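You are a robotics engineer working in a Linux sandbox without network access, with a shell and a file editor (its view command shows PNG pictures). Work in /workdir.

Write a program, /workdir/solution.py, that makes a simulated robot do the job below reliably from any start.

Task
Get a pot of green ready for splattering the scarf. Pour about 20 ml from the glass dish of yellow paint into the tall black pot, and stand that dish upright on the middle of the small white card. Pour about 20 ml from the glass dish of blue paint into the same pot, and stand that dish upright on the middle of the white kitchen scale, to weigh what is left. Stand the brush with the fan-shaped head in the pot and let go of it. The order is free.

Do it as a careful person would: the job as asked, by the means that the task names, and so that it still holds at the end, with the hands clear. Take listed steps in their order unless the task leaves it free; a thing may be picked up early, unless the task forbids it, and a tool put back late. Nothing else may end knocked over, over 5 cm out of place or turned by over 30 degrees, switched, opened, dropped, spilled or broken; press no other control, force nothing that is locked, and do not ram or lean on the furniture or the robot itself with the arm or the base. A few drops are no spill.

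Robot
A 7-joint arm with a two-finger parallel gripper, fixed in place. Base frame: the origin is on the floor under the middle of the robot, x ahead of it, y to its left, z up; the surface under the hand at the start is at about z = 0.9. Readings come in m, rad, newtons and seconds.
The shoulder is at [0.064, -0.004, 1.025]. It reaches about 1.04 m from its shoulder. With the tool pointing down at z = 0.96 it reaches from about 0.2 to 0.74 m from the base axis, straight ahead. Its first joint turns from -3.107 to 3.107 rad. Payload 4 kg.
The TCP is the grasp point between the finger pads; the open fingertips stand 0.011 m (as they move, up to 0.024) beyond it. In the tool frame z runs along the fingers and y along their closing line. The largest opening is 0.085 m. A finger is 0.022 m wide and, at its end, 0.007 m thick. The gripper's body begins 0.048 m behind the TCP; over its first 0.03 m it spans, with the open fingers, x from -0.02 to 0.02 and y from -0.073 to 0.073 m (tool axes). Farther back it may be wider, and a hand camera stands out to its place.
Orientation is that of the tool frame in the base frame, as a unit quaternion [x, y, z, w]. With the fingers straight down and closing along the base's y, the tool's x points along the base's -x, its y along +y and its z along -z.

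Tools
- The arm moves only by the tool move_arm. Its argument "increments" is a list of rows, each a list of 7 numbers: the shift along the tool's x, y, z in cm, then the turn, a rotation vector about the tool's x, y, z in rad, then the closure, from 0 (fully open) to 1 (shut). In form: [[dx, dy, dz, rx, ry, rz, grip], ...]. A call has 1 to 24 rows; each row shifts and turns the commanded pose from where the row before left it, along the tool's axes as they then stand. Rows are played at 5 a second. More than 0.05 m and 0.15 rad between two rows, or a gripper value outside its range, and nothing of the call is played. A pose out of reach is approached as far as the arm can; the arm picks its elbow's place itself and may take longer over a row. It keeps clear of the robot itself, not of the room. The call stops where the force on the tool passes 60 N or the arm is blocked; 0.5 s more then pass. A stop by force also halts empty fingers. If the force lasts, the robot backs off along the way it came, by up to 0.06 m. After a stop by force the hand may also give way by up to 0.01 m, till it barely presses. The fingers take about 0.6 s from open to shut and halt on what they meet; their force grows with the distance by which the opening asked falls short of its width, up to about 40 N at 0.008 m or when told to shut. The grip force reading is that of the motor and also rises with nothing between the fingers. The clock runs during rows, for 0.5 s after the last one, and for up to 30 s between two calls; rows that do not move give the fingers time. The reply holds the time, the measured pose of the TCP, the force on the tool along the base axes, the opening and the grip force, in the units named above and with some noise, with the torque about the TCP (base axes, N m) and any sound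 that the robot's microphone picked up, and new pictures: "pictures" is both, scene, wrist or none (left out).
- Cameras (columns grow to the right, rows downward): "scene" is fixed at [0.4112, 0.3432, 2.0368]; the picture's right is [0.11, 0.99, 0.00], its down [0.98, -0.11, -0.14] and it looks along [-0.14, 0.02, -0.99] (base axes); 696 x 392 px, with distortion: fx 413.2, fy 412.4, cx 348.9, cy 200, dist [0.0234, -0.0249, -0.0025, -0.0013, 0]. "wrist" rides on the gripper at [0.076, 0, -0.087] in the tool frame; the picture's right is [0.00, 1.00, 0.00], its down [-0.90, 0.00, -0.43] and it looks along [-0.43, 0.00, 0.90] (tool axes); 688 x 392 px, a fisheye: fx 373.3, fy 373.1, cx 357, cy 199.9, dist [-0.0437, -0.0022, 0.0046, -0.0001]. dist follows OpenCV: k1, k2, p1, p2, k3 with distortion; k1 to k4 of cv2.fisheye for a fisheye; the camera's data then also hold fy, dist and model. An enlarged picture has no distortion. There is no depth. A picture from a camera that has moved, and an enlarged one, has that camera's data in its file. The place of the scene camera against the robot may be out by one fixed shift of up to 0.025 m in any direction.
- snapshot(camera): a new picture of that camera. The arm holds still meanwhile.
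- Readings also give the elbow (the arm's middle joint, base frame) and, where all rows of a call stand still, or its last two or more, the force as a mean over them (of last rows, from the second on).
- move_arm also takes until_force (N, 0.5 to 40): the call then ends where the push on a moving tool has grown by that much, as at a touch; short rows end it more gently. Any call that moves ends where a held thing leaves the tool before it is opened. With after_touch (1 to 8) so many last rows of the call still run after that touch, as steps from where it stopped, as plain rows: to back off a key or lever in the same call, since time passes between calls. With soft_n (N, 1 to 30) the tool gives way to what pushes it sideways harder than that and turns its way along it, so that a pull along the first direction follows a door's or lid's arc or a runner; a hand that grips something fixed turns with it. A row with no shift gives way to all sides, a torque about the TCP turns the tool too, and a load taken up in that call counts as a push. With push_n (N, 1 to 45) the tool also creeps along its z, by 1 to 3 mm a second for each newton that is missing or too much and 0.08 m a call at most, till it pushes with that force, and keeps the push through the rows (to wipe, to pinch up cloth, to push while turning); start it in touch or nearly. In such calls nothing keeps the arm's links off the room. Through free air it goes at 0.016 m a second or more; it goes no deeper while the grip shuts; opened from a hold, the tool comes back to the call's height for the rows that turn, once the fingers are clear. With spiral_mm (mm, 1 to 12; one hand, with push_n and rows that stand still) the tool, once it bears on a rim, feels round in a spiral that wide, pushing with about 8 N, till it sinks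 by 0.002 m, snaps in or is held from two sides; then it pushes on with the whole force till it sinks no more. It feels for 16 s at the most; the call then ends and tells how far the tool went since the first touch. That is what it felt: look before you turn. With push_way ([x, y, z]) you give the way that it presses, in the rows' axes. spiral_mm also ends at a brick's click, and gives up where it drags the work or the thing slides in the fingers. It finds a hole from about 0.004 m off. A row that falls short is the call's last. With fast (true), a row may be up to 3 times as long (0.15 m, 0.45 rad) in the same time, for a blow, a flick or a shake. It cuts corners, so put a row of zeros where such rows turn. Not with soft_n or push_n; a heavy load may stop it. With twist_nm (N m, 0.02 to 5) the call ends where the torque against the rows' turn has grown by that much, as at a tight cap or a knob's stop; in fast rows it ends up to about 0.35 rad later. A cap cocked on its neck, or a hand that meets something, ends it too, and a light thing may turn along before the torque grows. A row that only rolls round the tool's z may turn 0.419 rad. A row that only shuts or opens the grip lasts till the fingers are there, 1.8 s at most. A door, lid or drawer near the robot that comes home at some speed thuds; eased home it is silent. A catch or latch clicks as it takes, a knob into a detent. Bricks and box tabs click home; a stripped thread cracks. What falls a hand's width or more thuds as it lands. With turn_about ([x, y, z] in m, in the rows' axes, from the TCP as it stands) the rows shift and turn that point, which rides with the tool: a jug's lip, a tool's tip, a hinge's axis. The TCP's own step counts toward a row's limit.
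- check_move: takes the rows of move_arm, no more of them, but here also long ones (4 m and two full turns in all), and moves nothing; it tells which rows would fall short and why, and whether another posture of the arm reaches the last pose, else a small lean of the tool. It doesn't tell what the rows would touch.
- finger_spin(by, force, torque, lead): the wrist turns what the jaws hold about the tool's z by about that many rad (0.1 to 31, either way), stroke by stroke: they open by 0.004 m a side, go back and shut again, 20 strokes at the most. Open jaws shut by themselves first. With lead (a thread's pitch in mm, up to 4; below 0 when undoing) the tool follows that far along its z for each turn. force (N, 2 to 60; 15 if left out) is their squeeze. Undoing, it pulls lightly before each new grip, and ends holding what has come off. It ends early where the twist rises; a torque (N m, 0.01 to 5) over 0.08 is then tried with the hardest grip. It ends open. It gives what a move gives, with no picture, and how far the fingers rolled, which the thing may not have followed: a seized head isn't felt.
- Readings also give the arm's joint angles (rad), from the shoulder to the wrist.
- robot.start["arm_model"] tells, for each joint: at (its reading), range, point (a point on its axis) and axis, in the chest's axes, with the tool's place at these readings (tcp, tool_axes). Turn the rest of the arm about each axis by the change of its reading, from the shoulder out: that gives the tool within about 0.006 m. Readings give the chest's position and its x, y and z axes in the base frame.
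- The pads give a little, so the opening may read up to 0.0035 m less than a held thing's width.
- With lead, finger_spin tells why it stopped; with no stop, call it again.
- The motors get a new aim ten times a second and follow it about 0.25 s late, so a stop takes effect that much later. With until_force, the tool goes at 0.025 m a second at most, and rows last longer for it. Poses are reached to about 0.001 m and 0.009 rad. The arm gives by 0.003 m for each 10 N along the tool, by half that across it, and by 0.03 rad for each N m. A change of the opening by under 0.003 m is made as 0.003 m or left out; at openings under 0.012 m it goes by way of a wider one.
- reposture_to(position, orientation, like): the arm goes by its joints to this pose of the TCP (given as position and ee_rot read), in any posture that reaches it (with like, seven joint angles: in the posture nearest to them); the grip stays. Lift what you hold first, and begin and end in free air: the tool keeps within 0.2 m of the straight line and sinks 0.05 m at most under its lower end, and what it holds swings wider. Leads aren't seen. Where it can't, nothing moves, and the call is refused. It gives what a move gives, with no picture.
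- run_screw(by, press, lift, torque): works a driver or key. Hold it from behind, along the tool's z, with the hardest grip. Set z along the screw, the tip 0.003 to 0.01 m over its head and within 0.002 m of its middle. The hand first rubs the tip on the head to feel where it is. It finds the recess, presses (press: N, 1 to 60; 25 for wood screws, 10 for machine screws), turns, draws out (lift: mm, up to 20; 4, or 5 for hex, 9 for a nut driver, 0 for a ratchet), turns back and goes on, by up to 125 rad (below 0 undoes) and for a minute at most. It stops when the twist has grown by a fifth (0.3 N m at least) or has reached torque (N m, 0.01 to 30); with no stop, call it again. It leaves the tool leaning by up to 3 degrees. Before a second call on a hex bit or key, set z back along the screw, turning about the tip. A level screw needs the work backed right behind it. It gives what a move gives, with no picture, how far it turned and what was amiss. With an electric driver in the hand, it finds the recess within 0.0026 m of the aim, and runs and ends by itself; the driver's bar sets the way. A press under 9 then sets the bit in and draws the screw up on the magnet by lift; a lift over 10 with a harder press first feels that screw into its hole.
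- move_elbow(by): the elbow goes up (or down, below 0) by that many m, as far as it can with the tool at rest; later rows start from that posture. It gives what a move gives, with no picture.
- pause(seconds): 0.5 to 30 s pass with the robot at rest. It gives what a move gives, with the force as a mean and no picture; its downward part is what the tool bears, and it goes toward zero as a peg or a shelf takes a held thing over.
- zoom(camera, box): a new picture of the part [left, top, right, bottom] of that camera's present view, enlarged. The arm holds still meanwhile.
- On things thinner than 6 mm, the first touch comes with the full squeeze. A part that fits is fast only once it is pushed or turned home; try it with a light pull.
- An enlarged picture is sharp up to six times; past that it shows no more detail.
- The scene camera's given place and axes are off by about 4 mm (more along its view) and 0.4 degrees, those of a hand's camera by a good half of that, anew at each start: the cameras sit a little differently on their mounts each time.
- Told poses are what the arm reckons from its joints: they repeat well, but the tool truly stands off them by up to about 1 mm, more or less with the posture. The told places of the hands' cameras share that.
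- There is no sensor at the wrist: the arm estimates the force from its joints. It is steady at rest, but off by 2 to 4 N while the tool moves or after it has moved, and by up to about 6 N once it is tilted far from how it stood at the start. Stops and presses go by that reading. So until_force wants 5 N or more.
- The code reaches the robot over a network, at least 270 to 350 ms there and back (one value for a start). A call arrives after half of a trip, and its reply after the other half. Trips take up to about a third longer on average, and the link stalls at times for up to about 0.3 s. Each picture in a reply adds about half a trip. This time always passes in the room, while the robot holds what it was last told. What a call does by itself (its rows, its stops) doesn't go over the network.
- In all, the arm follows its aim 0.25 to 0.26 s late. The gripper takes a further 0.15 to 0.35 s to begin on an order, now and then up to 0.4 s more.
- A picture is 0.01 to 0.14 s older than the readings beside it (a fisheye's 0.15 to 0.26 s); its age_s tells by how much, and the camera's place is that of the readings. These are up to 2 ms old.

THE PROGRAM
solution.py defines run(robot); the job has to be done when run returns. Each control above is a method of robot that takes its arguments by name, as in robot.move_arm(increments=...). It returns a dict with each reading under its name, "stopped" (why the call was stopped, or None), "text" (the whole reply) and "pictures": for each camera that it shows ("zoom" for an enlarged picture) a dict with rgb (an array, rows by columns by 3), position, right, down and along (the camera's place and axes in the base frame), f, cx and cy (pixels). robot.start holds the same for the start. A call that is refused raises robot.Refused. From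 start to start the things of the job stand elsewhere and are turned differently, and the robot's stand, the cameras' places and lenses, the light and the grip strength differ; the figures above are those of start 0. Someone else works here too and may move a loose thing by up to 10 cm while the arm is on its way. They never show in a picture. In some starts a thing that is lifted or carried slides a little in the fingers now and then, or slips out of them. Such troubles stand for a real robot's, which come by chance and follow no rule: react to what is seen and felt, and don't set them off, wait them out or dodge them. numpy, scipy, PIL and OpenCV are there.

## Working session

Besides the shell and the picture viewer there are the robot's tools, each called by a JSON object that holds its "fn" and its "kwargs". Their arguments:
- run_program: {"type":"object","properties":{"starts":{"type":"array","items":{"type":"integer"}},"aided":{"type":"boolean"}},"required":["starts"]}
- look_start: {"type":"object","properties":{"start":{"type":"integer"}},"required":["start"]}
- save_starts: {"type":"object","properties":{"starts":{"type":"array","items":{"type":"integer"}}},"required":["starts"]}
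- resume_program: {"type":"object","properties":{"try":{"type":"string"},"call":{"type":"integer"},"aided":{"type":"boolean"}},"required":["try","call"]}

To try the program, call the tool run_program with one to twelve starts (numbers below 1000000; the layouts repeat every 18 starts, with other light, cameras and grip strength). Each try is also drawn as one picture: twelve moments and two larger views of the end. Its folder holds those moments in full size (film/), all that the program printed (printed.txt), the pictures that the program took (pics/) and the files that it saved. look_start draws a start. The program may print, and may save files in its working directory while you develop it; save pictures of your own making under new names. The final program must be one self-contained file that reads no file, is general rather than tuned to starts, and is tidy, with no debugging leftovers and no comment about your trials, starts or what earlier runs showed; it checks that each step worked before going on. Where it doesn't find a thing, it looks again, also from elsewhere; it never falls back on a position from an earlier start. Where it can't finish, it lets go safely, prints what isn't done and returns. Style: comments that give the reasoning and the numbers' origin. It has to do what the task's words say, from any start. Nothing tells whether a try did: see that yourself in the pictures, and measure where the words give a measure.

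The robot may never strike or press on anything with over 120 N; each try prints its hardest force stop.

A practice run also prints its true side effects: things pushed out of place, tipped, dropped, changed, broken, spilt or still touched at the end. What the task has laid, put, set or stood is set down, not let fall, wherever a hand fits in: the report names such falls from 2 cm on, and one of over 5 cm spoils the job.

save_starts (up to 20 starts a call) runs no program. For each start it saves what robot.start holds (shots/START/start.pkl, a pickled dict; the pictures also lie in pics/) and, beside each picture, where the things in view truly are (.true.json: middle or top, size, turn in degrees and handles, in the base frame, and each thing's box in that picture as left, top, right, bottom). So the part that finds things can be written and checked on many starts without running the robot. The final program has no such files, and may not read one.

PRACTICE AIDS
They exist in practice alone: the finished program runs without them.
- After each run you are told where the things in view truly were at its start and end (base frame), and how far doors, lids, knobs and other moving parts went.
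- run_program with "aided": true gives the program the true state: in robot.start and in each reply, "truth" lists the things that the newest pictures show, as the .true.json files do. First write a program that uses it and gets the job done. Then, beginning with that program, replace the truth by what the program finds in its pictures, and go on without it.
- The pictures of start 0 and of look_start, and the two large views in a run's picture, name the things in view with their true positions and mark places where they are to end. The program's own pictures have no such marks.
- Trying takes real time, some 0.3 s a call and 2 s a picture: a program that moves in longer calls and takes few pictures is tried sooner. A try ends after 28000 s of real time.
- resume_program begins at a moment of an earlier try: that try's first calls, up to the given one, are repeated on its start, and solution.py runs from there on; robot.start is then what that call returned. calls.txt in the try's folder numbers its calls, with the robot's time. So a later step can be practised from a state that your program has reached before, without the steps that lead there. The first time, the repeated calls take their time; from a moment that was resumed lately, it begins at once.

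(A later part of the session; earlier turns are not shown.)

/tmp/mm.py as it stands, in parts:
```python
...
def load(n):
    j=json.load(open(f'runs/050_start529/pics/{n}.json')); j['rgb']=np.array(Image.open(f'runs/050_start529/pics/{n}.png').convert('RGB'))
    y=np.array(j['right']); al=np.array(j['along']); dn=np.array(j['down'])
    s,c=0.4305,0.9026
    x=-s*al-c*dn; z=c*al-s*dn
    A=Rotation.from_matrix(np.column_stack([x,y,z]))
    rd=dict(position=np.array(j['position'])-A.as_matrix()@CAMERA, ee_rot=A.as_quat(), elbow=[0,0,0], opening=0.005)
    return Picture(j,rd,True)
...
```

{"fn": "run_program", "kwargs": {"starts": [360,361,363,364,365,366,367,369,370,372,374,376], "aided": true}}

```text
start 360: the program ran to its end; ended at 348 s after 149 calls; force stops 0; side effects: none; picture: runs/055_start360/film.png
truly, at the start (base frame, m): yellow paint dish middle [0.492, 0.355, 0.918], turned -130.0 degrees; brush pot middle [0.321, 0.43, 0.962], turned 74.0 degrees; blank gift card middle [0.552, 0.095, 0.9], turned -148.0 degrees; blue paint dish middle [0.266, 0.525, 0.918], turned 41.0 degrees; kitchen scale pan top [0.09, 0.614, 0.918], turned -45.0 degrees; fan brush middle [0.325, 0.243, 0.904], turned -59.0 degrees; kitchen scale tare button middle [0.056, 0.501, 0.919], slid to -0.0 (shut 0.0, open 0.002)
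truly, at the end (base frame, m): yellow paint dish middle [0.492, 0.355, 0.918], turned -130.0 degrees; brush pot middle [0.321, 0.43, 0.962], turned 74.0 degrees; blank gift card middle [0.552, 0.095, 0.9], turned -148.0 degrees; blue paint dish middle [0.266, 0.525, 0.918], turned 41.0 degrees; kitchen scale pan top [0.09, 0.614, 0.918], turned -45.0 degrees; fan brush middle [0.311, 0.446, 0.995], turned -57.0 degrees; kitchen scale tare button middle [0.056, 0.501, 0.919], slid to -0.0 (shut 0.0, open 0.002); kitchen scale middle [0.078, 0.601, 0.909], turned -45.0 degrees
truly, parts that move: kitchen scale tare button slides from 0 (shut) to 2 (open) mm: -0 at the start, -0 to -0 on the way, -0 at the end
  room 31 index 0
  pick_brush lean 12 level 12 droop 3.9 true pitch 12.9 | from_tail 42 true 42 err 0
  let go at z 1.030, abreast at 48, gap 11
  room None index None
  room 29 index 11
Trouble: the brush needs a better grip.
  room -2 index 3
Trouble: brush seems to have been moved.
  room None index None
  room 40 index 5
Trouble: the brush needs a better grip.
  room 24 index 2
  pick_brush lean -12 level -12 droop 2.9 true pitch -12.1 | from_tail 42 true 42 err 0
  check_brush lean 20 level -12 droop 1.0 true pitch -12.2 | from_tail 41 true 42 err 0
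  put_brush_in lean -90 level -12 droop -7.0 true pitch -12.3 | from_tail 41 true 39 err 0
  put_brush_in lean -90 level -12 droop -4.0 true pitch -12.2 | from_tail 41 true 38 err 0
The brush stands in the pot.

start 361: the program ran to its end; ended at 237 s after 104 calls; force stops 0; side effects: none; picture: runs/055_start361/film.png
truly, at the start (base frame, m): yellow paint dish middle [0.555, 0.278, 0.918], turned -167.0 degrees; brush pot middle [0.463, 0.363, 0.962], turned 138.0 degrees; blank gift card middle [0.641, -0.053, 0.9], turned 149.0 degrees; blue paint dish middle [0.314, 0.429, 0.918], turned 154.0 degrees; kitchen scale pan top [0.161, 0.543, 0.918], turned -45.0 degrees; fan brush middle [0.281, 0.328, 0.904], turned 127.0 degrees; kitchen scale tare button middle [0.126, 0.431, 0.919], slid to -0.0 (shut 0.0, open 0.002)
truly, at the end (base frame, m): yellow paint dish middle [0.555, 0.278, 0.918], turned -167.0 degrees; brush pot middle [0.464, 0.365, 0.962], turned 139.0 degrees; blank gift card middle [0.641, -0.053, 0.9], turned 149.0 degrees; blue paint dish middle [0.314, 0.429, 0.918], turned 154.0 degrees; kitchen scale pan top [0.161, 0.543, 0.918], turned -45.0 degrees; fan brush middle [0.455, 0.38, 0.994], turned -78.0 degrees; kitchen scale tare button middle [0.126, 0.431, 0.919], slid to -0.0 (shut 0.0, open 0.002); kitchen scale middle [0.148, 0.53, 0.909], turned -45.0 degrees
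truly, parts that move: kitchen scale tare button slides from 0 (shut) to 2 (open) mm: -0 at the start, -0 to -0 on the way, -0 at the end
  room 64 index 0
  pick_brush lean 12 level 12 droop -0.9 true pitch 12.6 | from_tail 42 true 34 err 0
  let go at z 0.925, abreast at 94, gap 10
  room None index None
  room 0 index 11
Trouble: the brush needs a better grip.
  room 16 index 0
  pick_brush lean 12 level 12 droop -1.1 true pitch 12.8 | from_tail 42 true 34 err 0
  check_brush lean 20 level 12 droop 1.0 true pitch 13.3 | from_tail 42 true 34 err 1
  put_brush_in lean -66 level 12 droop 0.0 true pitch 12.9 | from_tail 42 true 34 err 1
  put_brush_in lean -66 level 12 droop -3.0 true pitch 12.8 | from_tail 42 true 34 err 1
The brush stands in the pot.

start 363: the program ran to its end; ended at 226 s after 104 calls; force stops 0; side effects: none; picture: runs/055_start363/film.png
truly, at the start (base frame, m): yellow paint dish middle [0.468, 0.296, 0.918], turned 55.0 degrees; brush pot middle [0.382, 0.413, 0.962], turned -163.0 degrees; blank gift card middle [0.588, 0.062, 0.9], turned -173.0 degrees; blue paint dish middle [0.237, 0.533, 0.918], turned 152.0 degrees; kitchen scale pan top [0.09, 0.614, 0.918], turned -45.0 degrees; fan brush middle [0.371, 0.23, 0.904], turned 138.0 degrees; kitchen scale tare button middle [0.056, 0.501, 0.919], slid to -0.0 (shut 0.0, open 0.002); kitchen scale middle [0.078, 0.601, 0.909], turned -45.0 degrees
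truly, at the end (base frame, m): yellow paint dish middle [0.468, 0.296, 0.918], turned 55.0 degrees; brush pot middle [0.381, 0.423, 0.962], turned -160.0 degrees; blank gift card middle [0.588, 0.062, 0.9], turned -173.0 degrees; blue paint dish middle [0.237, 0.533, 0.918], turned 152.0 degrees; kitchen scale pan top [0.09, 0.614, 0.918], turned -45.0 degrees; fan brush middle [0.375, 0.442, 0.995], turned -67.0 degrees; kitchen scale tare button middle [0.056, 0.501, 0.919], slid to -0.0 (shut 0.0, open 0.002); kitchen scale middle [0.078, 0.601, 0.909], turned -45.0 degrees
truly, parts that move: kitchen scale tare button slides from 0 (shut) to 2 (open) mm: -0 at the start, -0 to -0 on the way, -0 at the end
  room 32 index 0
  pick_brush lean 12 level 12 droop -0.9 true pitch 11.6 | from_tail 42 true 45 err 0
  let go at z 0.995, abreast at 83, gap 12
  room None index None
  room -1 index 11
Trouble: the brush needs a better grip.
  room 15 index 0
  pick_brush lean 12 level 12 droop -1.2 true pitch 12.0 | from_tail 42 true 42 err 0
  check_brush lean 20 level 12 droop 2.0 true pitch 12.2 | from_tail 41 true 41 err 1
  put_brush_in lean -66 level 12 droop 1.0 true pitch 13.3 | from_tail 41 true 42 err 1
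  put_brush_in lean -66 level 12 droop 1.0 true pitch 12.9 | from_tail 41 true 42 err 1
The brush stands in the pot.

start 364: the program ran to its end; ended at 222 s after 102 calls; force stops 0; side effects: none; picture: runs/055_start364/film.png
truly, at the start (base frame, m): yellow paint dish middle [0.576, -0.085, 0.918], turned 83.0 degrees; brush pot middle [0.57, 0.035, 0.962], turned -22.0 degrees; blank gift card middle [0.503, -0.264, 0.9], turned 139.0 degrees; blue paint dish middle [0.583, 0.182, 0.918], turned 175.0 degrees; kitchen scale pan top [0.498, 0.37, 0.918], turned -90.0 degrees; fan brush middle [0.405, 0.047, 0.904], turned 100.0 degrees; kitchen scale tare button middle [0.394, 0.315, 0.919], slid to -0.0 (shut 0.0, open 0.002)
truly, at the end (base frame, m): yellow paint dish middle [0.576, -0.085, 0.918], turned 83.0 degrees; brush pot middle [0.57, 0.035, 0.962], turned -22.0 degrees; blank gift card middle [0.503, -0.264, 0.9], turned 139.0 degrees; blue paint dish middle [0.583, 0.182, 0.918], turned 175.0 degrees; kitchen scale pan top [0.498, 0.37, 0.918], turned -90.0 degrees; fan brush middle [0.578, 0.052, 0.995], turned -115.0 degrees; kitchen scale tare button middle [0.394, 0.315, 0.919], slid to -0.0 (shut 0.0, open 0.002); kitchen scale middle [0.48, 0.37, 0.909], turned -90.0 degrees
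truly, parts that move: kitchen scale tare button slides from 0 (shut) to 2 (open) mm: -0 at the start, -0 to -0 on the way, -0 at the end
  room 44 index 0
  pick_brush lean 12 level 12 droop 1.1 true pitch 12.1 | from_tail 42 true 39 err 0
  let go at z 1.000, abreast at 83, gap 10
  room None index None
  room -1 index 11
Trouble: the brush needs a better grip.
  room 6 index 0
  pick_brush lean 12 level 12 droop 0.9 true pitch 12.8 | from_tail 42 true 40 err 0
  check_brush lean 20 level 12 droop 1.0 true pitch 12.5 | from_tail 41 true 39 err 0
  put_brush_in lean -66 level 12 droop 2.0 true pitch 12.6 | from_tail 41 true 39 err 0
  put_brush_in lean -66 level 12 droop 2.0 true pitch 12.8 | from_tail 41 true 39 err 0
The brush stands in the pot.

start 365: the program ran to its end; ended at 273 s after 124 calls; force stops 0; side effects: none; picture: runs/055_start365/film.png
truly, at the start (base frame, m): yellow paint dish middle [0.536, 0.219, 0.918], turned 144.0 degrees; brush pot middle [0.394, 0.34, 0.962], turned 89.0 degrees; blank gift card middle [0.56, -0.013, 0.9], turned 178.0 degrees; blue paint dish middle [0.258, 0.425, 0.918], turned 82.0 degrees; kitchen scale pan top [0.126, 0.508, 0.918], turned -45.0 degrees; fan brush middle [0.39, 0.15, 0.904], turned -28.0 degrees; kitchen scale tare button middle [0.091, 0.395, 0.919], slid to -0.0 (shut 0.0, open 0.002)
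truly, at the end (base frame, m): yellow paint dish middle [0.536, 0.219, 0.918], turned 144.0 degrees; brush pot middle [0.394, 0.34, 0.962], turned 89.0 degrees; blank gift card middle [0.56, -0.013, 0.9], turned 178.0 degrees; blue paint dish middle [0.258, 0.425, 0.918], turned 82.0 degrees; kitchen scale pan top [0.126, 0.508, 0.918], turned -45.0 degrees; fan brush middle [0.391, 0.358, 0.995], turned -74.0 degrees; kitchen scale tare button middle [0.091, 0.395, 0.919], slid to -0.0 (shut 0.0, open 0.002); kitchen scale middle [0.113, 0.495, 0.909], turned -45.0 degrees
truly, parts that move: kitchen scale tare button slides from 0 (shut) to 2 (open) mm: -0 at the start, -0 to -0 on the way, -0 at the end
  room 59 index 0
  pick_brush lean 12 level 12 droop 3.7 true pitch 13.2 | from_tail 42 true 43 err 0
  let go at z 1.030, abreast at 56, gap 15
  room None index None
  room 30 index 11
Trouble: the brush needs a better grip.
  room 8 index 3
  pick_brush lean 12 level 12 droop 4.1 true pitch 12.6 | from_tail 32 true 31 err 0
Trouble: the brush has slipped out of the fingers.
  room 12 index 3
  pick_brush lean 12 level 12 droop 3.2 true pitch 12.0 | from_tail 32 true 31 err 0
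  check_brush lean 20 level 12 droop -1.0 true pitch 12.4 | from_tail 32 true 32 err 0
  put_brush_in lean -66 level 12 droop 1.0 true pitch 11.7 | from_tail 32 true 31 err 0
  put_brush_in lean -66 level 12 droop 1.0 true pitch 11.9 | from_tail 32 true 27 err 0
The brush stands in the pot.

start 366: the program ran to its end; ended at 204 s after 91 calls; force stops 0; side effects: none; picture: runs/055_start366/film.png
truly, at the start (base frame, m): yellow paint dish middle [0.451, -0.135, 0.918], turned -173.0 degrees; brush pot middle [0.449, 0.061, 0.962], turned 100.0 degrees; blank gift card middle [0.483, -0.428, 0.9], turned 72.0 degrees; blue paint dish middle [0.485, 0.212, 0.918], turned -44.0 degrees; kitchen scale pan top [0.448, 0.37, 0.918], turned -90.0 degrees; fan brush middle [0.336, -0.076, 0.904], turned 94.0 degrees
truly, at the end (base frame, m): yellow paint dish middle [0.451, -0.135, 0.918], turned -173.0 degrees; brush pot middle [0.408, 0.144, 0.962], turned 100.0 degrees; blank gift card middle [0.483, -0.428, 0.9], turned 72.0 degrees; blue paint dish middle [0.485, 0.212, 0.918], turned -44.0 degrees; kitchen scale pan top [0.448, 0.37, 0.918], turned -90.0 degrees; fan brush middle [0.408, 0.162, 0.995], turned -97.0 degrees; kitchen scale tare button middle [0.344, 0.315, 0.919], slid to -0.0 (shut 0.0, open 0.002); kitchen scale middle [0.43, 0.37, 0.909], turned -90.0 degrees
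truly, parts that move: kitchen scale tare button slides from 0 (shut) to 2 (open) mm: -0 at the start, -0 to -0 on the way, -0 at the end
  room 19 index 2
  pick_brush lean -12 level -12 droop 1.2 true pitch -11.9 | from_tail 42 true 39 err 0
  let go at z 1.030, abreast at 63, gap 16
  room 12 index 2
  pick_brush lean -12 level -12 droop 1.9 true pitch -11.2 | from_tail 42 true 38 err 0
  check_brush lean 20 level -12 droop 0.0 true pitch -11.2 | from_tail 41 true 39 err 0
  put_brush_in lean -90 level -12 droop 2.0 true pitch -11.3 | from_tail 41 true 35 err 0
  put_brush_in lean -90 level -12 droop 49.0 true pitch -11.1 | from_tail 41 true 35 err 0
Trouble: the held brush seems to have been moved.
  check_brush lean 20 level -12 droop 1.0 true pitch -10.2 | from_tail 37 true 34 err 0
  put_brush_in lean -90 level -12 droop 10.0 true pitch -10.7 | from_tail 37 true 31 err 0
  put_brush_in lean -89 level -12 droop 10.0 true pitch -10.5 | from_tail 37 true 31 err 0
The brush stands in the pot.

start 367: the program ran to its end; ended at 236 s after 102 calls; force stops 0; side effects: none; picture: runs/055_start367/film.png
truly, at the start (base frame, m): yellow paint dish middle [0.536, 0.249, 0.918], turned 124.0 degrees; brush pot middle [0.375, 0.339, 0.962], turned -165.0 degrees; blank gift card middle [0.635, -0.062, 0.9], turned 68.0 degrees; blue paint dish middle [0.302, 0.452, 0.918], turned -123.0 degrees; kitchen scale pan top [0.161, 0.543, 0.918], turned -45.0 degrees; fan brush middle [0.277, 0.254, 0.904], turned -39.0 degrees; kitchen scale tare button middle [0.127, 0.431, 0.919], slid to -0.0 (shut 0.0, open 0.002); kitchen scale middle [0.148, 0.53, 0.909], turned -45.0 degrees
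truly, at the end (base frame, m): yellow paint dish middle [0.536, 0.249, 0.918], turned 124.0 degrees; brush pot middle [0.385, 0.343, 0.962], turned -166.0 degrees; blank gift card middle [0.635, -0.062, 0.9], turned 68.0 degrees; blue paint dish middle [0.302, 0.452, 0.918], turned -123.0 degrees; kitchen scale pan top [0.161, 0.543, 0.918], turned -45.0 degrees; fan brush middle [0.377, 0.358, 0.993], turned -73.0 degrees; kitchen scale tare button middle [0.127, 0.431, 0.919], slid to -0.0 (shut 0.0, open 0.002); kitchen scale middle [0.148, 0.53, 0.909], turned -45.0 degrees
truly, parts that move: kitchen scale tare button slides from 0 (shut) to 2 (open) mm: -0 at the start, -0 to -0 on the way, -0 at the end
  room 51 index 0
  pick_brush lean 12 level 12 droop 3.2 true pitch 12.1 | from_tail 42 true 39 err 0
  let go at z 0.925, abreast at 97, gap 14
  room None index None
  room 4 index 11
Trouble: the brush needs a better grip.
  room 25 index 0
  pick_brush lean 12 level 12 droop 4.0 true pitch 12.7 | from_tail 42 true 38 err 0
  check_brush lean 20 level 12 droop 0.0 true pitch 12.8 | from_tail 42 true 38 err -0
  put_brush_in lean -66 level 12 droop -1.0 true pitch 12.1 | from_tail 42 true 38 err -0
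  put_brush_in lean -66 level 12 droop 0.0 true pitch 12.1 | from_tail 42 true 37 err -0
The brush stands in the pot.

start 369: the program ran to its end; ended at 282 s after 127 calls; force stops 0; side effects: something was spilt; picture: runs/055_start369/film.png
truly, at the start (base frame, m): yellow paint dish middle [0.546, 0.292, 0.918], turned 36.0 degrees; brush pot middle [0.435, 0.398, 0.962], turned 130.0 degrees; blank gift card middle [0.655, 0.106, 0.9], turned 63.0 degrees; blue paint dish middle [0.29, 0.467, 0.918], turned -129.0 degrees; kitchen scale pan top [0.161, 0.543, 0.918], turned -45.0 degrees; fan brush middle [0.282, 0.253, 0.904], turned 131.0 degrees; kitchen scale tare button middle [0.126, 0.431, 0.919], slid to -0.0 (shut 0.0, open 0.002); kitchen scale middle [0.148, 0.53, 0.909], turned -45.0 degrees
truly, at the end (base frame, m): yellow paint dish middle [0.546, 0.292, 0.918], turned 36.0 degrees; brush pot middle [0.435, 0.398, 0.962], turned 130.0 degrees; blank gift card middle [0.655, 0.106, 0.9], turned 63.0 degrees; blue paint dish middle [0.277, 0.45, 0.918], turned -164.0 degrees; kitchen scale pan top [0.161, 0.543, 0.918], turned -45.0 degrees; fan brush middle [0.43, 0.417, 0.995], turned -70.0 degrees; kitchen scale tare button middle [0.126, 0.431, 0.919], slid to -0.0 (shut 0.0, open 0.002); kitchen scale middle [0.148, 0.53, 0.909], turned -45.0 degrees
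truly, parts that move: kitchen scale tare button slides from 0 (shut) to 2 (open) mm: -0 at the start, -0 to -0 on the way, -0 at the end
  room 119 index 0
  pick_brush lean 12 level 12 droop -1.9 true pitch 12.7 | from_tail 42 true 42 err 0
  let go at z 1.030, abreast at 11, gap 11
  room None index None
  room 46 index 10
Trouble: brush is no longer where it was.
  room None index None
  room 49 index 10
Trouble: brush is no longer where it was.
  room None index None
  room 45 index 10
Trouble: the brush needs a better grip.
  room 17 index 2
  pick_brush lean -12 level -12 droop -0.9 true pitch -12.3 | from_tail 42 true 48 err 0
  check_brush lean 20 level -12 droop 3.0 true pitch -12.3 | from_tail 39 true 48 err 11
  put_brush_in lean -90 level -12 droop 4.0 true pitch -11.3 | from_tail 39 true 45 err 11
  put_brush_in lean -90 level -12 droop 5.0 true pitch -10.9 | from_tail 39 true 45 err 11
The brush stands in the pot.

start 370: the program ran to its end; ended at 260 s after 118 calls; force stops 0; side effects: none; picture: runs/055_start370/film.png
truly, at the start (base frame, m): yellow paint dish middle [0.472, 0.249, 0.918], turned -154.0 degrees; brush pot middle [0.36, 0.338, 0.962], turned 142.0 degrees; blank gift card middle [0.501, 0.103, 0.9], turned -151.0 degrees; blue paint dish middle [0.206, 0.429, 0.918], turned -121.0 degrees; kitchen scale pan top [0.09, 0.543, 0.918], turned -45.0 degrees; fan brush middle [0.313, 0.227, 0.904], turned -36.0 degrees; kitchen scale tare button middle [0.056, 0.431, 0.919], slid to -0.0 (shut 0.0, open 0.002); kitchen scale middle [0.078, 0.53, 0.909], turned -45.0 degrees
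truly, at the end (base frame, m): yellow paint dish middle [0.472, 0.249, 0.918], turned -154.0 degrees; brush pot middle [0.36, 0.338, 0.962], turned 142.0 degrees; blank gift card middle [0.501, 0.103, 0.9], turned -151.0 degrees; blue paint dish middle [0.206, 0.429, 0.918], turned -121.0 degrees; kitchen scale pan top [0.09, 0.543, 0.918], turned -45.0 degrees; fan brush middle [0.353, 0.353, 0.993], turned -71.0 degrees; kitchen scale tare button middle [0.056, 0.431, 0.919], slid to -0.0 (shut 0.0, open 0.002); kitchen scale middle [0.078, 0.53, 0.909], turned -45.0 degrees
truly, parts that move: kitchen scale tare button slides from 0 (shut) to 2 (open) mm: -0 at the start, -0 to -0 on the way, -0 at the end
  room 17 index 3
Trouble: brush seems to have been moved.
  room 22 index 1
  pick_brush lean 0 level 0 droop 2.0 true pitch -2.0 | from_tail 42 true 39 err 0
  let go at z 1.030, abreast at 21, gap 12
  room None index None
  room -1 index 2
Trouble: the brush needs a better grip.
  room 2 index 2
  pick_brush lean -12 level -12 droop 4.9 true pitch -11.6 | from_tail 42 true 39 err 0
  check_brush lean 20 level -12 droop 0.0 true pitch -11.3 | from_tail 42 true 39 err -1
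  put_brush_in lean -90 level -12 droop 0.0 true pitch -12.3 | from_tail 42 true 39 err -1
  put_brush_in lean -90 level -12 droop 3.0 true pitch -12.2 | from_tail 42 true 39 err -1
The brush stands in the pot.

start 372: the program ran to its end; ended at 314 s after 145 calls; force stops 0; side effects: none; picture: runs/055_start372/film.png
truly, at the start (base frame, m): yellow paint dish middle [0.621, -0.104, 0.918], turned -4.0 degrees; brush pot middle [0.549, -0.01, 0.962], turned -86.0 degrees; blank gift card middle [0.586, -0.432, 0.9], turned -19.0 degrees; blue paint dish middle [0.56, 0.133, 0.918], turned -174.0 degrees; kitchen scale pan top [0.548, 0.32, 0.918], turned -90.0 degrees; fan brush middle [0.463, -0.154, 0.904], turned 158.0 degrees; kitchen scale tare button middle [0.444, 0.265, 0.919], slid to -0.0 (shut 0.0, open 0.002); kitchen scale middle [0.53, 0.32, 0.909], turned -90.0 degrees
truly, at the end (base frame, m): yellow paint dish middle [0.621, -0.104, 0.918], turned -4.0 degrees; brush pot middle [0.549, -0.01, 0.962], turned -86.0 degrees; blank gift card middle [0.586, -0.432, 0.9], turned -19.0 degrees; blue paint dish middle [0.56, 0.133, 0.918], turned -174.0 degrees; kitchen scale pan top [0.548, 0.32, 0.918], turned -90.0 degrees; fan brush middle [0.555, 0.007, 0.994], turned -121.0 degrees; kitchen scale tare button middle [0.444, 0.265, 0.919], slid to -0.0 (shut 0.0, open 0.002); kitchen scale middle [0.53, 0.32, 0.909], turned -90.0 degrees
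truly, parts that move: kitchen scale tare button slides from 0 (shut) to 2 (open) mm: -0 at the start, -0 to -0 on the way, -0 at the end
  room 42 index 0
  pick_brush lean 12 level 12 droop 1.0 true pitch 12.5 | from_tail 42 true 39 err 0
  let go at z 1.030, abreast at 24, gap 8
  room None index None
  room 33 index 8
Trouble: the brush has slipped out of the fingers.
  room None index None
  room 36 index 8
Trouble: the brush needs a better grip.
  room 6 index 2
Trouble: brush seems to have been moved.
  room 38 index 1
  pick_brush lean 0 level 0 droop -2.2 true pitch -2.1 | from_tail 42 true 37 err 0
  check_brush lean 20 level 0 droop 1.0 true pitch -0.6 | from_tail 38 true 31 err 4
  put_brush_in lean -78 level 0 droop 4.0 true pitch 0.2 | from_tail 38 true 30 err 4
  put_brush_in lean -77 level 0 droop 0.0 true pitch -0.1 | from_tail 38 true 31 err 4
The brush stands in the pot.

start 374: the program ran to its end; ended at 264 s after 122 calls; force stops 0; side effects: none; picture: runs/055_start374/film.png
truly, at the start (base frame, m): yellow paint dish middle [0.554, 0.315, 0.918], turned 179.0 degrees; brush pot middle [0.472, 0.409, 0.962], turned -14.0 degrees; blank gift card middle [0.661, 0.204, 0.9], turned 157.0 degrees; blue paint dish middle [0.288, 0.483, 0.918], turned 53.0 degrees; kitchen scale pan top [0.161, 0.614, 0.918], turned -45.0 degrees; fan brush middle [0.478, 0.141, 0.904], turned 163.0 degrees; kitchen scale tare button middle [0.127, 0.501, 0.919], slid to -0.0 (shut 0.0, open 0.002); kitchen scale middle [0.148, 0.601, 0.909], turned -45.0 degrees
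truly, at the end (base frame, m): yellow paint dish middle [0.555, 0.315, 0.918], turned 179.0 degrees; brush pot middle [0.472, 0.409, 0.962], turned -14.0 degrees; blank gift card middle [0.661, 0.204, 0.9], turned 157.0 degrees; blue paint dish middle [0.288, 0.483, 0.918], turned 53.0 degrees; kitchen scale pan top [0.161, 0.614, 0.918], turned -45.0 degrees; fan brush middle [0.468, 0.427, 0.995], turned -75.0 degrees; kitchen scale tare button middle [0.127, 0.501, 0.919], slid to -0.0 (shut 0.0, open 0.002); kitchen scale middle [0.148, 0.601, 0.909], turned -45.0 degrees
truly, parts that move: kitchen scale tare button slides from 0 (shut) to 2 (open) mm: -0 at the start, -0 to -0 on the way, -0 at the end
  room 85 index 0
  pick_brush lean 12 level 12 droop 2.1 true pitch 12.2 | from_tail 42 true 38 err 0
  let go at z 0.925, abreast at 97, gap 11
  room None index None
  room 1 index 11
Trouble: the brush has slipped out of the fingers.
  room None index None
  room 1 index 11
Trouble: the brush needs a better grip.
  room 23 index 0
  pick_brush lean 12 level 12 droop 0.9 true pitch 12.0 | from_tail 42 true 40 err 0
  check_brush lean 20 level 12 droop 1.0 true pitch 12.2 | from_tail 41 true 40 err -0
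  put_brush_in lean -66 level 12 droop 0.0 true pitch 13.9 | from_tail 41 true 35 err -0
  put_brush_in lean -66 level 12 droop 2.0 true pitch 13.7 | from_tail 41 true 35 err -0
The brush stands in the pot.

start 376: the program crashed; ended at 85 s after 32 calls; force stops 0; side effects: fan brush on the floor; fan brush was dropped, not set down; picture: runs/055_start376/film.png
truly, at the start (base frame, m): yellow paint dish middle [0.543, 0.308, 0.918], turned 15.0 degrees; brush pot middle [0.421, 0.445, 0.962], turned -53.0 degrees; blank gift card middle [0.586, 0.09, 0.9], turned -2.0 degrees; blue paint dish middle [0.346, 0.54, 0.918], turned 148.0 degrees; kitchen scale pan top [0.161, 0.614, 0.918], turned -45.0 degrees; fan brush middle [0.295, 0.369, 0.904], turned -61.0 degrees; kitchen scale tare button middle [0.127, 0.501, 0.919], slid to -0.0 (shut 0.0, open 0.002)
truly, at the end (base frame, m): yellow paint dish middle [0.543, 0.308, 0.918], turned 15.0 degrees; brush pot middle [0.421, 0.445, 0.962], turned -53.0 degrees; blank gift card middle [0.586, 0.09, 0.9], turned -2.0 degrees; blue paint dish middle [0.346, 0.54, 0.918], turned 148.0 degrees; kitchen scale pan top [0.161, 0.614, 0.918], turned -45.0 degrees; fan brush middle [0.275, 0.205, 0.636], turned 56.0 degrees; kitchen scale tare button middle [0.127, 0.501, 0.919], slid to -0.0 (shut 0.0, open 0.002); kitchen scale middle [0.148, 0.601, 0.909], turned -45.0 degrees
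truly, parts that move: kitchen scale tare button slides from 0 (shut) to 2 (open) mm: -0 at the start, -0 to -0 on the way, -0 at the end
  room 45 index 0
Trouble: brush seems to have been moved.
  room None index None
  room 23 index 5
Traceback (most recent call last):
  File "solution.py", line 1361, in run
    job.arm.move(Pose(at_height(spot, POT_TOP + 0.04), yaw, job.level_lean, pivot=TIPS))
    ~~~~~~~~~~~~^^^^^^^^^^^^^^^^^^^^^^^^^^^^^^^^^^^^^^^^^^^^^^^^^^^^^^^^^^^^^^^^^^^^^^^^
  File "solution.py", line 686, in move
    stopped = self.glide(goal, speed, spin)
  File "solution.py", line 678, in glide
    self.check_hold()
    ~~~~~~~~~~~~~~~^^
  File "solution.py", line 653, in check_hold
    raise Trouble(f"the {load} has slipped out of the fingers")
<run_path>.Trouble: the brush has slipped out of the fingers
```

```bash
cd /workdir; cat > /tmp/l.py <<'E'
import pickle,sys,numpy as np
from scipy.spatial.transform import Rotation
for n in sys.argv[1:]:
    print(n); last={}
    for i,e in enumerate(pickle.load(open(f'runs/{n}/log.pkl','rb'))):
        r=e['rep']; s=''
        for t in r.get('truth') or []:
            if t['name'] in ('fan brush','blue paint dish','brush pot'):
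                c=np.array(t['centre'])
                if t['name'] not in last or np.linalg.norm(c-last[t['name']])>0.002: s+=' %s %s %s;'%(t['name'],t['centre'],t.get('turn'))
                last[t['name']]=c
        if 'position' in r and 'ee_rot' in r:
            A=Rotation.from_quat(r['ee_rot']).as_matrix()
            print(i,e['name'],np.round(r['position'],3),'yaw %.0f'%np.degrees(np.arctan2(A[0,1],-A[1,1])),'op %.4f'%r['opening'],(r.get('stopped') or '')[:30],e['at'][-60:],s)
        elif s: print(i,e['name'],s)
E
python3 /tmp/l.py 055_start376 | cut -c1-230; python3 /tmp/l.py 055_start369 | sed -n '14,75p' | cut -c1-230
```

```text
055_start376
0 start [0.286 0.245 1.236] yaw 180 op 0.0853    brush pot [0.421, 0.445, 0.962] None; blue paint dish [0.346, 0.54, 0.918] None; fan brush [0.295, 0.369, 0.904] None;
1 reposture_to [0.44  0.248 1.17 ] yaw 33 op 0.0853  survey:851>unwind:731 
2 move_arm [0.222 0.273 1.17 ] yaw 60 op 0.0853  pick_brush:1119>locate:868>go_and_look:741>move:686 
5 move_arm [0.256 0.321 1.135] yaw -0 op 0.0853  pick_brush:1133>move:686 
6 move_arm [0.292 0.368 1.099] yaw -61 op 0.0853  pick_brush:1133>move:686 
8 move_arm [0.263 0.422 1.091] yaw -61 op 0.0343  pick_brush:1137>move:686 
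9 move_arm [0.263 0.422 0.941] yaw -60 op 0.0343  pick_brush:1138>move:686  fan brush [0.384, 0.355, 0.904] None;
12 move_arm [0.263 0.422 1.09 ] yaw -60 op 0.0343  back_off:1246>move:686 
13 move_arm [0.263 0.422 1.09 ] yaw -60 op 0.0853  back_off:1248>fingers:711 
14 move_arm [0.252 0.347 1.13 ] yaw -1 op 0.0853  pick_brush:1119>locate:868>go_and_look:741>move:686 
15 move_arm [0.232 0.274 1.17 ] yaw 59 op 0.0853  pick_brush:1119>locate:868>go_and_look:741>move:686 
17 move_arm [0.305 0.27  1.171] yaw 48 op 0.0853  pick_brush:1119>locate:868>go_and_look:741>move:686 
20 move_arm [0.381 0.356 1.099] yaw -64 op 0.0853  pick_brush:1133>move:686 
22 move_arm [0.386 0.348 1.09 ] yaw -63 op 0.0343  pick_brush:1137>move:686 
23 move_arm [0.386 0.35  0.94 ] yaw -63 op 0.0343  pick_brush:1138>move:686 
24 move_arm [0.386 0.349 0.925] yaw -63 op 0.0348 stopped in row 14: the force o pick_brush:1142>feel:701 
25 move_arm [0.387 0.35  0.926] yaw -63 op 0.0257 stopped in row 5: the force on pick_brush:1142>feel:701 
26 move_arm [0.386 0.349 0.927] yaw -63 op 0.0340  pick_brush:1143>move:686 
27 move_arm [0.386 0.349 0.927] yaw -63 op 0.0076  pick_brush:1145>grasp:716>fingers:711 
28 move_arm [0.386 0.349 1.09 ] yaw -63 op 0.0076  pick_brush:1152>move:686  fan brush [0.383, 0.355, 1.068] None;
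29 move_arm [0.37  0.362 1.13 ] yaw -5 op 0.0076  locate:868>go_and_look:741>move:686  fan brush [0.369, 0.361, 1.107] None;
30 move_arm [0.354 0.374 1.17 ] yaw 52 op 0.0076  locate:868>go_and_look:741>move:686  fan brush [0.358, 0.379, 1.147] None;
32 move_arm [0.369 0.374 1.157] yaw 38 op 0.0000 stopped in row 6: the held thi move:686  fan brush [0.306, 0.252, 0.912] None;
19 move_arm [0.386 0.376 1.088] yaw 143 op 0.0055  move:686  fan brush [0.335, 0.414, 1.061] None;
20 move_arm [0.385 0.376 1.052] yaw 143 op 0.0055  move:686  fan brush [0.334, 0.414, 1.026] None;
21 move_arm [0.385 0.376 1.052] yaw 144 op 0.0168  fingers:711  fan brush [0.335, 0.411, 0.928] None;
23 move_arm [0.386 0.376 1.09 ] yaw 144 op 0.0168  back_off:1246>move:686 
24 move_arm [0.386 0.376 1.09 ] yaw 144 op 0.0851  back_off:1248>fingers:711 
25 move_arm [0.376 0.336 1.17 ] yaw 47 op 0.0851  h:1225>brush_stands:1220>locate:868>go_and_look:741>move:686 
28 move_arm [0.208 0.166 1.17 ] yaw 49 op 0.0851  ush:1226>pick_brush:1119>locate:868>go_and_look:741>move:686 
31 move_arm [0.332 0.299 1.169] yaw 85 op 0.0851  ush:1226>pick_brush:1119>locate:868>go_and_look:741>move:686 
34 move_arm [0.333 0.422 1.1  ] yaw 140 op 0.0851  stand_brush:1226>pick_brush:1133>move:686 
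37 move_arm [0.333 0.422 1.101] yaw 139 op 0.0851  back_off:1246>move:686 
38 move_arm [0.374 0.337 1.17 ] yaw 48 op 0.0851  h:1225>brush_stands:1220>locate:868>go_and_look:741>move:686 
39 reposture_to [0.374 0.336 1.17 ] yaw 48 op 0.0851  1225>brush_stands:1220>locate:868>go_and_look:743>unwind:731 
42 move_arm [0.271 0.325 1.17 ] yaw 57 op 0.0851  ush:1226>pick_brush:1119>locate:868>go_and_look:741>move:686 
45 move_arm [0.332 0.298 1.169] yaw 85 op 0.0851  ush:1226>pick_brush:1119>locate:868>go_and_look:741>move:686 
48 move_arm [0.333 0.424 1.1  ] yaw 140 op 0.0851  stand_brush:1226>pick_brush:1133>move:686 
51 move_arm [0.333 0.423 1.101] yaw 140 op 0.0851  back_off:1246>move:686 
52 move_arm [0.374 0.337 1.17 ] yaw 47 op 0.0851  h:1225>brush_stands:1220>locate:868>go_and_look:741>move:686 
55 move_arm [0.271 0.326 1.17 ] yaw 58 op 0.0851  ush:1226>pick_brush:1119>locate:868>go_and_look:741>move:686 
58 move_arm [0.337 0.421 1.099] yaw 139 op 0.0851  stand_brush:1226>pick_brush:1133>move:686 
60 move_arm [0.293 0.442 1.091] yaw 143 op 0.0345  stand_brush:1226>pick_brush:1137>move:686 
61 move_arm [0.292 0.441 0.941] yaw 143 op 0.0345  stand_brush:1226>pick_brush:1138>move:686 
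62 move_arm [0.292 0.441 0.93 ] yaw 143 op 0.0345 stopped in row 12: the force o stand_brush:1226>pick_brush:1142>feel:701 
63 move_arm [0.294 0.444 0.929] yaw 143 op 0.0347 stopped in row 7: the force on stand_brush:1226>pick_brush:1142>feel:701 
64 move_arm [0.294 0.444 0.929] yaw 143 op 0.0347 stopped in row 6: the force on stand_brush:1226>pick_brush:1142>feel:701 
65 move_arm [0.294 0.444 0.93 ] yaw 143 op 0.0345  stand_brush:1226>pick_brush:1143>move:686 
66 move_arm [0.294 0.444 0.932] yaw 143 op 0.0076  stand_brush:1226>pick_brush:1145>grasp:716>fingers:711  blue paint dish [0.312, 0.469, 0.918] None; fan brush [0.34, 0.409, 0.929] None;
67 move_arm [0.293 0.442 1.088] yaw 143 op 0.0076  stand_brush:1226>pick_brush:1152>move:686  blue paint dish [0.31, 0.466, 1.07] None; fan brush [0.339, 0.407, 1.085] None;
68 move_arm [0.374 0.334 1.17 ] yaw 47 op 0.0076  h:1228>put_brush_in:1190>locate:868>go_and_look:741>move:686  blue paint dish [0.401, 0.319, 1.153] None; fan brush [0.338, 0.296, 1.147] None;
71 move_arm [0.374 0.334 1.17 ] yaw 47 op 0.0076  n:1191>check_brush:1168>put_back:1263>back_off:1246>move:686 
72 move_arm [0.26  0.425 1.09 ] yaw 143 op 0.0076  n:1191>check_brush:1168>put_back:1264>set_down:1052>move:686  blue paint dish [0.277, 0.449, 1.066] None; fan brush [0.306, 0.39, 1.087] None;
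73 move_arm [0.258 0.424 0.96 ] yaw 143 op 0.0076  n:1191>check_brush:1168>put_back:1264>set_down:1053>move:686  blue paint dish [0.276, 0.449, 0.936] None; fan brush [0.304, 0.389, 0.957] None;
74 move_arm [0.259 0.424 0.939] yaw 143 op 0.0076  n:1191>check_brush:1168>put_back:1264>set_down:1057>feel:701  blue paint dish [0.277, 0.45, 0.918] None; fan brush [0.304, 0.389, 0.936] None;
75 move_arm [0.259 0.424 0.931] yaw 143 op 0.0076 stopped in row 9: the force on n:1191>check_brush:1168>put_back:1264>set_down:1057>feel:701  fan brush [0.304, 0.389, 0.928] None;
76 move_arm [0.259 0.424 0.932] yaw 143 op 0.0076 stopped in row 6: the force on n:1191>check_brush:1168>put_back:1264>set_down:1057>feel:701 
77 move_arm [0.259 0.424 0.931] yaw 143 op 0.0345  191>check_brush:1168>put_back:1264>set_down:1059>fingers:711  fan brush [0.302, 0.388, 0.904] None;
78 move_arm [0.258 0.424 1.09 ] yaw 143 op 0.0345  28>put_brush_in:1191>check_brush:1168>put_back:1265>move:686 
80 move_arm [0.258 0.424 1.09 ] yaw 143 op 0.0345  back_off:1246>move:686 
81 move_arm [0.258 0.424 1.09 ] yaw 143 op 0.0849  back_off:1248>fingers:711 
82 move_arm [0.376 0.334 1.169] yaw 47 op 0.0849  h:1225>brush_stands:1220>locate:868>go_and_look:741>move:686 
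85 move_arm [0.27  0.316 1.17 ] yaw 57 op 0.0849  ush:1226>pick_brush:1119>locate:868>go_and_look:741>move:686 
88 move_arm [0.301 0.394 1.1  ] yaw 145 op 0.0849  stand_brush:1226>pick_brush:1133>move:686 
90 move_arm [0.336 0.363 1.091] yaw 145 op 0.0345  stand_brush:1226>pick_brush:1137>move:686 
91 move_arm [0.336 0.362 0.94 ] yaw 144 op 0.0340  stand_brush:1226>pick_brush:1138>move:686 
93 move_arm [0.335 0.363 0.925] yaw 144 op 0.0340 stopped in row 14: the force o stand_brush:1226>pick_brush:1142>feel:701 
94 move_arm [0.335 0.363 0.925] yaw 145 op 0.0345 stopped in row 5: the force on stand_brush:1226>pick_brush:1142>feel:701 
95 move_arm [0.335 0.363 0.926] yaw 145 op 0.0345  stand_brush:1226>pick_brush:1143>move:686 
96 move_arm [0.335 0.363 0.926] yaw 145 op 0.0064  stand_brush:1226>pick_brush:1145>grasp:716>fingers:711 
99 move_arm [0.336 0.364 1.091] yaw 145 op 0.0064  stand_brush:1226>pick_brush:1152>move:686  fan brush [0.302, 0.388, 1.069] None;
100 move_arm [0.376 0.336 1.17 ] yaw 48 op 0.0064  h:1228>put_brush_in:1190>locate:868>go_and_look:741>move:686  fan brush [0.407, 0.371, 1.173] None;
105 move_arm [0.28  0.418 1.125] yaw -13 op 0.0064  stand_brush:1228>put_brush_in:1198>move:686  fan brush [0.328, 0.407, 1.115] None;
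106 move_arm [0.334 0.476 1.083] yaw -73 op 0.0064  stand_brush:1228>put_brush_in:1198>move:686  fan brush [0.347, 0.434, 1.06] None;
107 move_arm [0.374 0.345 1.206] yaw -73 op 0.0064  stand_brush:1228>put_brush_in:1199>move:686  fan brush [0.37, 0.358, 1.158] None;
108 move_arm [0.438 0.402 1.196] yaw -73 op 0.0064  stand_brush:1228>put_brush_in:1203>move:686  fan brush [0.433, 0.415, 1.148] None;
110 move_arm [0.438 0.4   1.104] yaw -73 op 0.0064  stand_brush:1228>put_brush_in:1203>move:686  fan brush [0.434, 0.413, 1.056] None;
112 move_arm [0.44  0.396 1.072] yaw -73 op 0.0064  stand_brush:1228>put_brush_in:1206>feel:701  fan brush [0.436, 0.409, 1.024] None;
113 move_arm [0.439 0.392 1.053] yaw -72 op 0.0064 stopped in row 11: the force o stand_brush:1228>put_brush_in:1206>feel:701  fan brush [0.435, 0.404, 1.001] None;
114 move_arm [0.439 0.392 1.052] yaw -73 op 0.0064 stopped in row 5: the force on stand_brush:1228>put_brush_in:1206>feel:701 
116 move_arm [0.44  0.392 1.052] yaw -73 op 0.0596  stand_brush:1228>put_brush_in:1211>fingers:711  fan brush [0.43, 0.417, 0.995] None;
117 pause [0.44  0.392 1.052] yaw -73 op 0.0596  stand_brush:1228>put_brush_in:1212>wait:723 
118 move_arm [0.464 0.315 1.052] yaw -73 op 0.0596  stand_brush:1228>put_brush_in:1214>move:686 
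119 move_arm [0.463 0.316 1.17 ] yaw -73 op 0.0851  stand_brush:1228>put_brush_in:1216>move:686 
121 move_arm [0.463 0.316 1.17 ] yaw -73 op 0.0851  stand_brush:1228>put_brush_in:1217>back_off:1246>move:686 
```

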